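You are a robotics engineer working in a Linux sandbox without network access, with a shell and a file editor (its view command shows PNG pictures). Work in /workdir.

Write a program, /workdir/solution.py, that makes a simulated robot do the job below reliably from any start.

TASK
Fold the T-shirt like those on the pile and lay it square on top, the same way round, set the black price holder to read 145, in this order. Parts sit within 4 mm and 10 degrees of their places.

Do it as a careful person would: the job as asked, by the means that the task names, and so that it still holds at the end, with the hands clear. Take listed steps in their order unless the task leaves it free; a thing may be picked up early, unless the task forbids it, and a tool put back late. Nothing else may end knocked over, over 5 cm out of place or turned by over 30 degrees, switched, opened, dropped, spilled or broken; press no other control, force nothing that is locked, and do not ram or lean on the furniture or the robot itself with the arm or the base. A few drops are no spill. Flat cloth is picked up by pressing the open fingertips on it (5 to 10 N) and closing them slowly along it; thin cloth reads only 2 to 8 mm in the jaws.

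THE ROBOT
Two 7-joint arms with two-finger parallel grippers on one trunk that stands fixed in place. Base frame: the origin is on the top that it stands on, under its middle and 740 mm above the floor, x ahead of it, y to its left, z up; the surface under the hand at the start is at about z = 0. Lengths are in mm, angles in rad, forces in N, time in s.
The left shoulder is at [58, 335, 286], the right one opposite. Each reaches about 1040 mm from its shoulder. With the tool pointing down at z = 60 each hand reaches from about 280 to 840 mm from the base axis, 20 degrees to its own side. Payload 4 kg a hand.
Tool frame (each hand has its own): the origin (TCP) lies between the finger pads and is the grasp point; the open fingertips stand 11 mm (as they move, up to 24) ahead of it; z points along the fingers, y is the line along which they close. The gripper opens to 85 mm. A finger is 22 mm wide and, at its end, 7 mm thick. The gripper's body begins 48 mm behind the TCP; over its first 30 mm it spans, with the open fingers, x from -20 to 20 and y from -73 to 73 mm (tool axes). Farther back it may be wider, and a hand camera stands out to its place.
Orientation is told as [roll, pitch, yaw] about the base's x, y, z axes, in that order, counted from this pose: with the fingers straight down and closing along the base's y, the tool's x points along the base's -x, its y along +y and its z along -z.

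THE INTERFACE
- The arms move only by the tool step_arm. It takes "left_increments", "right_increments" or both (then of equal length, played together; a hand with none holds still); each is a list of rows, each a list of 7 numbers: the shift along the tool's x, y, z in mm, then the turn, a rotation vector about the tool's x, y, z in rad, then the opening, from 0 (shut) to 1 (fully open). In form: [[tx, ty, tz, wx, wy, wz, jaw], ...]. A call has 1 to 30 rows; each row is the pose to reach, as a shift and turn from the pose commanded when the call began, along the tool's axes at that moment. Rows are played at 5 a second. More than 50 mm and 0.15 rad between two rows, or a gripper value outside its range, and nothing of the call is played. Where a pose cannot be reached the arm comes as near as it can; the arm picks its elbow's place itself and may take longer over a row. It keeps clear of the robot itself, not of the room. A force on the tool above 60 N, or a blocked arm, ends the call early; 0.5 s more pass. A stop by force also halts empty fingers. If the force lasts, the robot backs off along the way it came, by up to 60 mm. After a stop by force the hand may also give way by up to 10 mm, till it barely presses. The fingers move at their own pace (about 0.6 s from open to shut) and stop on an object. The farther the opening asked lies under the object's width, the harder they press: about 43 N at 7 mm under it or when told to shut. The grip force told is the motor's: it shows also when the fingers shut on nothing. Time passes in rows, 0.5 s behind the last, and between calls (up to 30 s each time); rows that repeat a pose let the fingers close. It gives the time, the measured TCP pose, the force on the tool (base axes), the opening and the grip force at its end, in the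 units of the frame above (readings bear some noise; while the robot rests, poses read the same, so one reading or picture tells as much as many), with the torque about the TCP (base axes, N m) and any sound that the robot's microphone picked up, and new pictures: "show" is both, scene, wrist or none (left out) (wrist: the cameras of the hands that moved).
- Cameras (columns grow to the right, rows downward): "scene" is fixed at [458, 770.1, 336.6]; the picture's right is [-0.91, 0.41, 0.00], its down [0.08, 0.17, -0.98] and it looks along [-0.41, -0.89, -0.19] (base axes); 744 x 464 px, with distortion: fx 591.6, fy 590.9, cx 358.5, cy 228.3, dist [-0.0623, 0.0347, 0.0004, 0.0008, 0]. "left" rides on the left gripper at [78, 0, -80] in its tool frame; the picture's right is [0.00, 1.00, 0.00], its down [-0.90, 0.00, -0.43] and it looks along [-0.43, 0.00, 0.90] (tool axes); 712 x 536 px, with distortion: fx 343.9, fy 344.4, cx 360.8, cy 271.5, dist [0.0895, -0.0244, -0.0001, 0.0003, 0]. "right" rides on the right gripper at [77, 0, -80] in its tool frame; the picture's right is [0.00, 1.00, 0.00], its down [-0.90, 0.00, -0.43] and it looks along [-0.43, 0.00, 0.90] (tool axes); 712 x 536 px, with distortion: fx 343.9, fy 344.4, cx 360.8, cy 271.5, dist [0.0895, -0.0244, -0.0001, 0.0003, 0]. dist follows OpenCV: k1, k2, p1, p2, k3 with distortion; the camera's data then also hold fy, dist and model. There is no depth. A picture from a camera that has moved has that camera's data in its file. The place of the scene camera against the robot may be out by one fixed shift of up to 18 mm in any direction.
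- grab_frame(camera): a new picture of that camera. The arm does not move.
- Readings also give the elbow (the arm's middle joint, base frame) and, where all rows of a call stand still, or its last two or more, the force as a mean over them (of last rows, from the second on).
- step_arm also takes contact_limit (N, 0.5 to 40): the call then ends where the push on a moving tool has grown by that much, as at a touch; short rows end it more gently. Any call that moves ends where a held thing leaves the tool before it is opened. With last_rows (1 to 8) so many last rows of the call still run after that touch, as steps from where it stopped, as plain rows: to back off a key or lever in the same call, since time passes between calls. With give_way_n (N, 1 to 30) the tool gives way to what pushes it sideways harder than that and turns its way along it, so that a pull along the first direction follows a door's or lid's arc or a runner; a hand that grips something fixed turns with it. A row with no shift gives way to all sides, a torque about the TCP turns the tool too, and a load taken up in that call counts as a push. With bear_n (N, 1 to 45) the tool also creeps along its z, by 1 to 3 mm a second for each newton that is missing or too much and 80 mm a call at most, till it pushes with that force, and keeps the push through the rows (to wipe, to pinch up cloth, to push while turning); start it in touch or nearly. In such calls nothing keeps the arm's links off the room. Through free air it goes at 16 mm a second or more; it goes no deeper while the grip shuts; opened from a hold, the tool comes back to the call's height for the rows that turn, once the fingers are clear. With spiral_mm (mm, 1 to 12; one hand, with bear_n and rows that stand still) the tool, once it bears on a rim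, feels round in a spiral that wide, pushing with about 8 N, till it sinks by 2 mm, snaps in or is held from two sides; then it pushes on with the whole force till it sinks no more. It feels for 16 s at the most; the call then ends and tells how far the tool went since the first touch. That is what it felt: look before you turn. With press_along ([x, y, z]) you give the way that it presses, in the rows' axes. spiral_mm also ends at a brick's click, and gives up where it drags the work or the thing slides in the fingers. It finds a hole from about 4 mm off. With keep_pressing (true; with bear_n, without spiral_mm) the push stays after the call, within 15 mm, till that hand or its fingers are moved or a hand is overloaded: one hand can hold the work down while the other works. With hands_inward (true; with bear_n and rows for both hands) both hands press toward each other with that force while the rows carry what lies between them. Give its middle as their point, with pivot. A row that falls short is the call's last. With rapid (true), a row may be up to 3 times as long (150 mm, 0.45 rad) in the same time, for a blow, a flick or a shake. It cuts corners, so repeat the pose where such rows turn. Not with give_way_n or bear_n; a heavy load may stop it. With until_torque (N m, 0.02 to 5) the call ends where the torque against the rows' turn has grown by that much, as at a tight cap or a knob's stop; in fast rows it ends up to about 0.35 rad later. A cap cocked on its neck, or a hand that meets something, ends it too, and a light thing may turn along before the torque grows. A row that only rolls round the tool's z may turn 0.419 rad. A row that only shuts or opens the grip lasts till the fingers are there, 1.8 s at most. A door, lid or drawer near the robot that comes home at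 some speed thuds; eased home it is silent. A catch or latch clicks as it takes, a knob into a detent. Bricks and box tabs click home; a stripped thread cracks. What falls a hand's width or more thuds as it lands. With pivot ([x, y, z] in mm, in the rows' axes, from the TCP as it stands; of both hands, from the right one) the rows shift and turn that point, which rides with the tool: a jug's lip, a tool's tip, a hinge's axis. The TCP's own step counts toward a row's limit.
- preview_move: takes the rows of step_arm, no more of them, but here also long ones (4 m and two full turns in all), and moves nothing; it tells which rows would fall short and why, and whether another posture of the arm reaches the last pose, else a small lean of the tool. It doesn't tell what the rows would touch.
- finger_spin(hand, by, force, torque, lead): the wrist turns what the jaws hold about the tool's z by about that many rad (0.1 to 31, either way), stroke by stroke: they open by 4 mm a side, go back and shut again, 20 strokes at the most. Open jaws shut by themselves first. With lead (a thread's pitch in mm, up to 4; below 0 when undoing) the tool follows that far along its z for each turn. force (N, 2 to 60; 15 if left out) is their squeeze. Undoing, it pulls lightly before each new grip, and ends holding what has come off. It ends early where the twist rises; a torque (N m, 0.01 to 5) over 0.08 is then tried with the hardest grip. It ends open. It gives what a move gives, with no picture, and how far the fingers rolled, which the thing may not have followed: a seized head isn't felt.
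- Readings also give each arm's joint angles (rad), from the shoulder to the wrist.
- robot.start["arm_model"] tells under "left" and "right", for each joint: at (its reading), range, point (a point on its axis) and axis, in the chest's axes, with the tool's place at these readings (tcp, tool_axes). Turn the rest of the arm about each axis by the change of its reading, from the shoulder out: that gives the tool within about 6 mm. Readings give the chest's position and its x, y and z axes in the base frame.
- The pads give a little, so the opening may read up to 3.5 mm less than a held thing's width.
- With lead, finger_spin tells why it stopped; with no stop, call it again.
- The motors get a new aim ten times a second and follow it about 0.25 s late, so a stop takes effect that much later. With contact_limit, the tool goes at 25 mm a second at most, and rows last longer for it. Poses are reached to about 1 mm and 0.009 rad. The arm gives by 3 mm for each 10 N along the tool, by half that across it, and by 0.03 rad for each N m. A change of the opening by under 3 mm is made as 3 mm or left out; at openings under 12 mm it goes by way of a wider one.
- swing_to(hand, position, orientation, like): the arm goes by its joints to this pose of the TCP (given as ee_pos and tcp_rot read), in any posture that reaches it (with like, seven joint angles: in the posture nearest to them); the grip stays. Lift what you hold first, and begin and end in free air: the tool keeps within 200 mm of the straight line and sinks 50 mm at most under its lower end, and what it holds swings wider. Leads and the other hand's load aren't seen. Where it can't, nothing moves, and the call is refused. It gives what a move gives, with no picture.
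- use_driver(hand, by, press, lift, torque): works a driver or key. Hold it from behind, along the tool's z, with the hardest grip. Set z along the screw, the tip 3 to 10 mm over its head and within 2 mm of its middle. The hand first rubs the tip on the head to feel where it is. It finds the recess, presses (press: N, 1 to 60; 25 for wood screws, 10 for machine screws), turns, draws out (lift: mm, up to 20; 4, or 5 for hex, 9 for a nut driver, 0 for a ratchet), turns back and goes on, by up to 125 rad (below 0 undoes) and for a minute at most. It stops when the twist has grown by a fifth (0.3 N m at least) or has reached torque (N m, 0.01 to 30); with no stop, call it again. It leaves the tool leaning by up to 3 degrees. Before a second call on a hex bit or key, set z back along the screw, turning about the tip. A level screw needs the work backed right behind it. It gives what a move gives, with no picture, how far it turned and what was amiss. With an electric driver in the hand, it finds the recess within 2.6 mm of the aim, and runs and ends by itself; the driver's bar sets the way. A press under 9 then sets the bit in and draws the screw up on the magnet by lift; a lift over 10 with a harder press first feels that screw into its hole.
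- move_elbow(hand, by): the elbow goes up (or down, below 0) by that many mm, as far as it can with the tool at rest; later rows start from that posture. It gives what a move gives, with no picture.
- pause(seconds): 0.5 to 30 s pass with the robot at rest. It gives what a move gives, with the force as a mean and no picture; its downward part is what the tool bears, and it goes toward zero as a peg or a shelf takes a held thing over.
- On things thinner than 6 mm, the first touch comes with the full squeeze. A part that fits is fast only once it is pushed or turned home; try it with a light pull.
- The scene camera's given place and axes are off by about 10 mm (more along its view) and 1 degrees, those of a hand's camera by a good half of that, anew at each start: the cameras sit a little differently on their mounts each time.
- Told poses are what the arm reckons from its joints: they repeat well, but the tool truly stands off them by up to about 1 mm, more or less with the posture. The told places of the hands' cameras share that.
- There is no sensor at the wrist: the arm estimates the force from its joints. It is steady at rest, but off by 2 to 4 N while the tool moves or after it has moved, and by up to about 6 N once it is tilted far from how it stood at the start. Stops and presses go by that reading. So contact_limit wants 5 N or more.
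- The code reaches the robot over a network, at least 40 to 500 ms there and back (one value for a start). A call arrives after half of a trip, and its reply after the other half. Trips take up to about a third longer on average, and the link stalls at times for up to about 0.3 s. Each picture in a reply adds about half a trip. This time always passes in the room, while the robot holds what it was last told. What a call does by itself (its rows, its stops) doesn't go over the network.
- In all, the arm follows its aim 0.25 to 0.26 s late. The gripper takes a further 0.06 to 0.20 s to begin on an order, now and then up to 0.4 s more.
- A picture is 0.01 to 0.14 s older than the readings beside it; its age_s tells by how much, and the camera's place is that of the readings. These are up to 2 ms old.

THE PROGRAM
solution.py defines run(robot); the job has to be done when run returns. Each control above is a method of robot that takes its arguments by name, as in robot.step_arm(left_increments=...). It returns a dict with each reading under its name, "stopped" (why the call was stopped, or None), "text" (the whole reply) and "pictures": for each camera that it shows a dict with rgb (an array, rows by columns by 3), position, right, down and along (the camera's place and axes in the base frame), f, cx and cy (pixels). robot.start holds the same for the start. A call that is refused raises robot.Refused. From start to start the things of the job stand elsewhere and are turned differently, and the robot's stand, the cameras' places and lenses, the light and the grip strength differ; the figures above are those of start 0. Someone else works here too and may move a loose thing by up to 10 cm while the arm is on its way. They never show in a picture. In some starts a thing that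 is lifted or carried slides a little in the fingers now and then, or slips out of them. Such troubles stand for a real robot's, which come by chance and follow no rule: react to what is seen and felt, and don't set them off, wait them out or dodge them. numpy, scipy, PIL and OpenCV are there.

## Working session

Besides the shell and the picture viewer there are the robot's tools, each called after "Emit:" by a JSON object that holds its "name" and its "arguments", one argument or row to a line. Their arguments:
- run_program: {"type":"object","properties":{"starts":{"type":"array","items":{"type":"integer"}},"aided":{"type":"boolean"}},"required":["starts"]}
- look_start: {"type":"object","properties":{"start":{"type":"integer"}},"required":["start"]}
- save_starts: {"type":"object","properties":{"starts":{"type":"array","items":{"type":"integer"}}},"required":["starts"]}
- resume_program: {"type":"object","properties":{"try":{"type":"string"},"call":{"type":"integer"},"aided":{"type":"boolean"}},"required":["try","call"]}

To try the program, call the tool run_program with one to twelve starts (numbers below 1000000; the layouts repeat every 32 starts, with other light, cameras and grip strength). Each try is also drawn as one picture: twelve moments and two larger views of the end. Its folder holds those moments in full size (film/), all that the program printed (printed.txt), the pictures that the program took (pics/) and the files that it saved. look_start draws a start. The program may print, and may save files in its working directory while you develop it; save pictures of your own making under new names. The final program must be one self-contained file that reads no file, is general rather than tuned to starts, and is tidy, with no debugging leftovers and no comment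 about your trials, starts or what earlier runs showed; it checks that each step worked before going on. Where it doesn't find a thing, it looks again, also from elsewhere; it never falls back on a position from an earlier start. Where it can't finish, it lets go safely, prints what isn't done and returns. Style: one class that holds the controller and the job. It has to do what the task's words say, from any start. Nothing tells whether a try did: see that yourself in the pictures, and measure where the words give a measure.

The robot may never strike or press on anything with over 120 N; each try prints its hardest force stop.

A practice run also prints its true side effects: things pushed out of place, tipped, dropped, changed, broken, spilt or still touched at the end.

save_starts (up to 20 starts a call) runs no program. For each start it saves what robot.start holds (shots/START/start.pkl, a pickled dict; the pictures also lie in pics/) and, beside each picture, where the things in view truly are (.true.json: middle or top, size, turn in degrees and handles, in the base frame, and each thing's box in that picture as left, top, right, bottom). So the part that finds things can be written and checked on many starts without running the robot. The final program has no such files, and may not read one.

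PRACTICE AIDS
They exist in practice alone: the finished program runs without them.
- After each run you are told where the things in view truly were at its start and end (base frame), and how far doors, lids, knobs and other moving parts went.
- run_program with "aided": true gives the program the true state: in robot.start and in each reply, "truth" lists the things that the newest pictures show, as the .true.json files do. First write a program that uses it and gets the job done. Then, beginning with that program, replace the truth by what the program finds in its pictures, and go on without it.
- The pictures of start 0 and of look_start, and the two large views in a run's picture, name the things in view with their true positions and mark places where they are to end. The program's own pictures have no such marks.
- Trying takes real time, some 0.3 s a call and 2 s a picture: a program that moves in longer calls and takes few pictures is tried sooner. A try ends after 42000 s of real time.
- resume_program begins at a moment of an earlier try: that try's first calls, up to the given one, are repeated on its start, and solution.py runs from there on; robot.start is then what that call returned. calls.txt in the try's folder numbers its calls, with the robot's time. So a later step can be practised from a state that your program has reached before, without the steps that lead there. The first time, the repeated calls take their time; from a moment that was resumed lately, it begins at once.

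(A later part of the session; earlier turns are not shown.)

```bash
cd /workdir; nproc; uptime
```

```text
2
 00:33:08 up 1 day,  3:23,  0 users,  load average: 0.93, 0.45, 0.18
```

View /workdir/view/b.jpg

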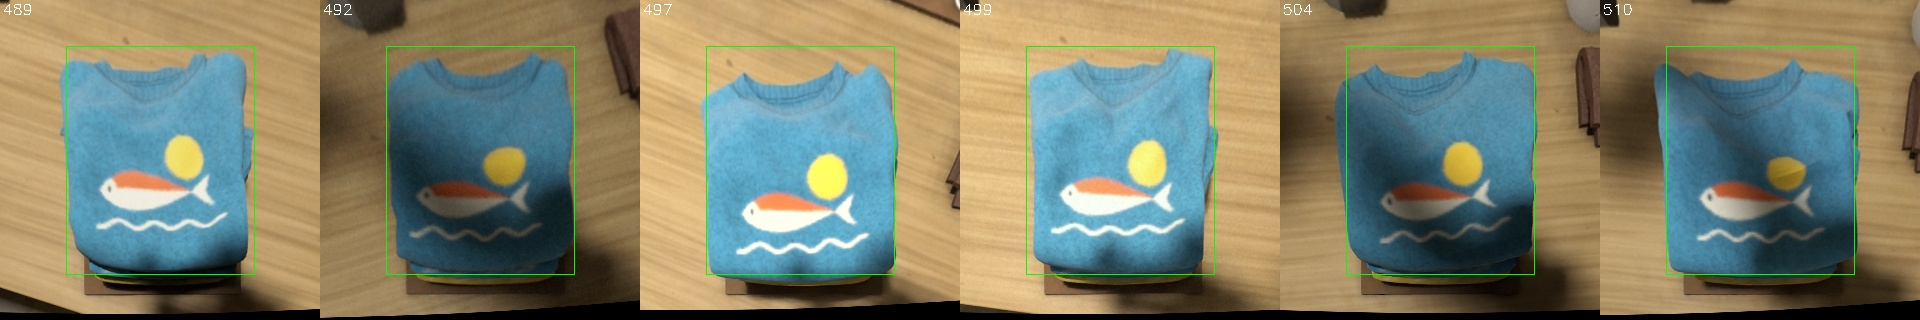

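View /workdir/view/a.jpg

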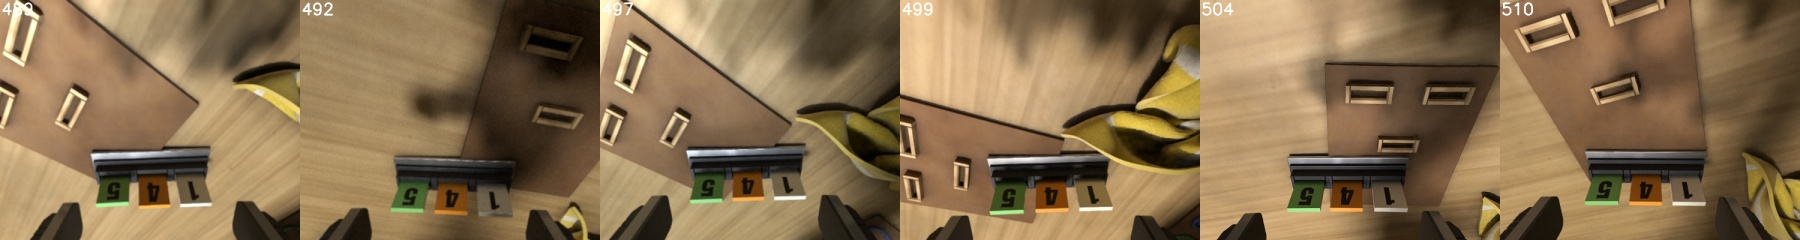

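```bash
cd /workdir; for d in runs/057_* runs/060_*; do f=$(ls -tr $d/pics/*.png | head -1); l=$(ls -tr $d/pics/*.png | tail -1); echo $d $(tail -1 $d/calls.txt | cut -c1-60) $(( ($(stat -c %Y $l)-$(stat -c %Y $f))/60 )); done; head -5 runs/060_start510/log.txt; tail -5 runs/060_start510/log.txt; grep -n "time\.\|TIME" solution.py; ls runs | sed 's/_start.*//' | uniq -c | tail -15
```

```text
runs/057_start448 1625 4405.0 s step_arm 0
runs/057_start451 429 1212.8 s step_arm 0
runs/057_start453 1090 2704.1 s step_arm 0
runs/057_start462 1752 4169.7 s step_arm 0
runs/057_start466 306 789.2 s step_arm 0
runs/057_start468 879 2487.8 s step_arm 0
runs/057_start470 464 1303.2 s step_arm 0
runs/057_start471 459 1179.2 s step_arm 0
runs/057_start473 273 702.0 s step_arm 0
runs/057_start474 312 873.2 s step_arm 0
runs/057_start475 368 959.6 s step_arm 0
runs/057_start477 518 1474.8 s step_arm 0
runs/060_start462 400 880.2 s step_arm 0
runs/060_start466 431 1006.7 s step_arm 0
runs/060_start477 703 1772.3 s step_arm 0
runs/060_start489 757 1726.0 s step_arm 0
runs/060_start492 310 808.9 s step_arm 0
runs/060_start497 406 1029.7 s step_arm 0
runs/060_start499 307 856.3 s step_arm 0
runs/060_start504 489 1430.6 s step_arm 0
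runs/060_start508 565 1668.5 s step_arm 0
runs/060_start510 403 1141.7 s step_arm 0
runs/060_start511 522 1714.8 s step_arm 0
CYCLE 20.8
SLIP 239.1
FOLD True 684.4 6804
PRICE True 1137.5
CYCLE 20.8
SLIP 239.1
FOLD True 684.4 6804
PRICE True 1137.5
42:ATTEMPTS, TIME_ALLOWED = 8, 42000.0
176:        self.now, self.began = robot.start, time.monotonic()
187:        return (time.monotonic() - self.began) / TIME_ALLOWED
      1 046
     12 047
     12 048
      6 049
      4 050
      8 051
      6 052
     12 053
     12 054
     12 055
     12 056
     12 057
      6 058
      5 059
     11 060
```

```bash
cd /workdir; cmp solution.py dev/final.py && echo "same as the code the wrapper ran"; mkdir -p /tmp/chk && cp solution.py /tmp/chk/ && cd /tmp/chk && python3 -c "import solution; print('imports alone:', callable(solution.run))"; python3 -m pyflakes solution.py 2>&1 | head; grep -n "^import\|^from\|^class\|^def run" solution.py; echo '--- leftovers?'; grep -niE "open\(|pickle|imwrite|imread|np\.(load|save)|truth|debug|trial|workdir|TODO" solution.py; echo '--- prints'; grep -n "print(" solution.py; tail -40 solution.py
```

```text
same as the code the wrapper ran
imports alone: True
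python3.13: No module named pyflakes
2:import itertools
3:import time
5:import cv2
6:import numpy as np
7:from scipy.spatial.transform import Rotation
173:class Job:
1604:def run(robot):
--- leftovers?
346:                trials = x - np.concatenate([steps, 0.3 * steps, 0.1 * steps, 0 * steps[:1]])
347:                costs = (residuals(trials, start) ** 2).sum(1)
348:                x = trials[costs.argmin()]
893:            def misses(trial):
894:                moved = [self.mounted(shot, trial) for shot in shots]
929:            trials = mean + random.standard_normal((count, len(mean))) @ shape
930:            best = trials[np.argsort(-score(trials))[:count // 10]]
1158:        for trial in turn + np.arange(-0.3, 0.3, 0.01):
1159:            low, high = np.percentile(local(points, np.array([0, 0, trial])), [3, 97], axis=0)
1160:            boxes.append((np.r_[placed((low + high) / 2, np.array([0, 0, trial])), trial], (high - low) / 1.88))
--- prints
583:            face_up, stuck, sleeves = self.shows_print(mask, colours), not corners, False
705:        neat = abs(half - FOLDED).max() < 20 and fill > 0.9 and excess < 20 and self.shows_print(mask, colours)
786:                    print("Not done well: the shirt lies on the pile, but not as neatly as asked.")
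1178:    def shows_print(mask, colours):
1597:            print("Stopped:", trouble)
1599:            print("Not done:", ", and ".join(undone))
    def map_table(self, shots):
        """Notes the things to keep clear of, and chooses the lane in which the shirt is folded."""
        self.pile, fit = self.find_pile(shots)
        self.boxes["pile"] = (*self.pile, *(FOLDED + 10), PILE_TOP + 4)
        self.holder = self.find_holder(shots)
        self.board = self.find_board(shots)
        self.boxes["holder"] = (*self.holder[[0, 1, 3]], 78, 25, 35)
        self.boxes["board"] = (*self.board[[0, 1, 3]], 75, 100, BOARD_TOP + TILE_HEIGHT + 2)
        self.ahead, self.edge = -np.sign(np.cos(self.pile[2])), self.find_edge(shots, (self.pile[1] + self.holder[1]) / 2)
        mask = self.find_shirt(shots)[0]
        if fit < 0.75 or not mask.any():
            return False
        if self.ahead > 0:
            self.hem_x = np.clip(self.edge - 410, 145, 200)
        else:
            # A pile faces the shop, so there may be a wall at the edge beyond its collars.
            self.hem_x, self.wall = min(self.edge - 50, 720), self.edge
        self.lane = self.choose_lane(GRID[mask][:, 1].mean())
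        self.spot = np.array([470, self.lane, 0.0])
        return True

    def run(self):
        undone = ["the shirt is not folded onto the pile", "the holder does not read " + PRICE]
        try:
            if not any(self.map_table(self.survey(shift)) for shift in (0, 50)):
                raise LookupError("the shirt or its pile was not found")
            for step in (self.fold_shirt, self.set_price):
                if not step():
                    break
                undone.pop(0)
        except (LookupError, self.robot.Refused) as trouble:
            print("Stopped:", trouble)
        if undone:
            print("Not done:", ", and ".join(undone))
        self.put_down()
        self.travel({h: np.r_[self.rest(h), 1.0] for h in HANDS})


def run(robot):
    Job(robot).run()
```

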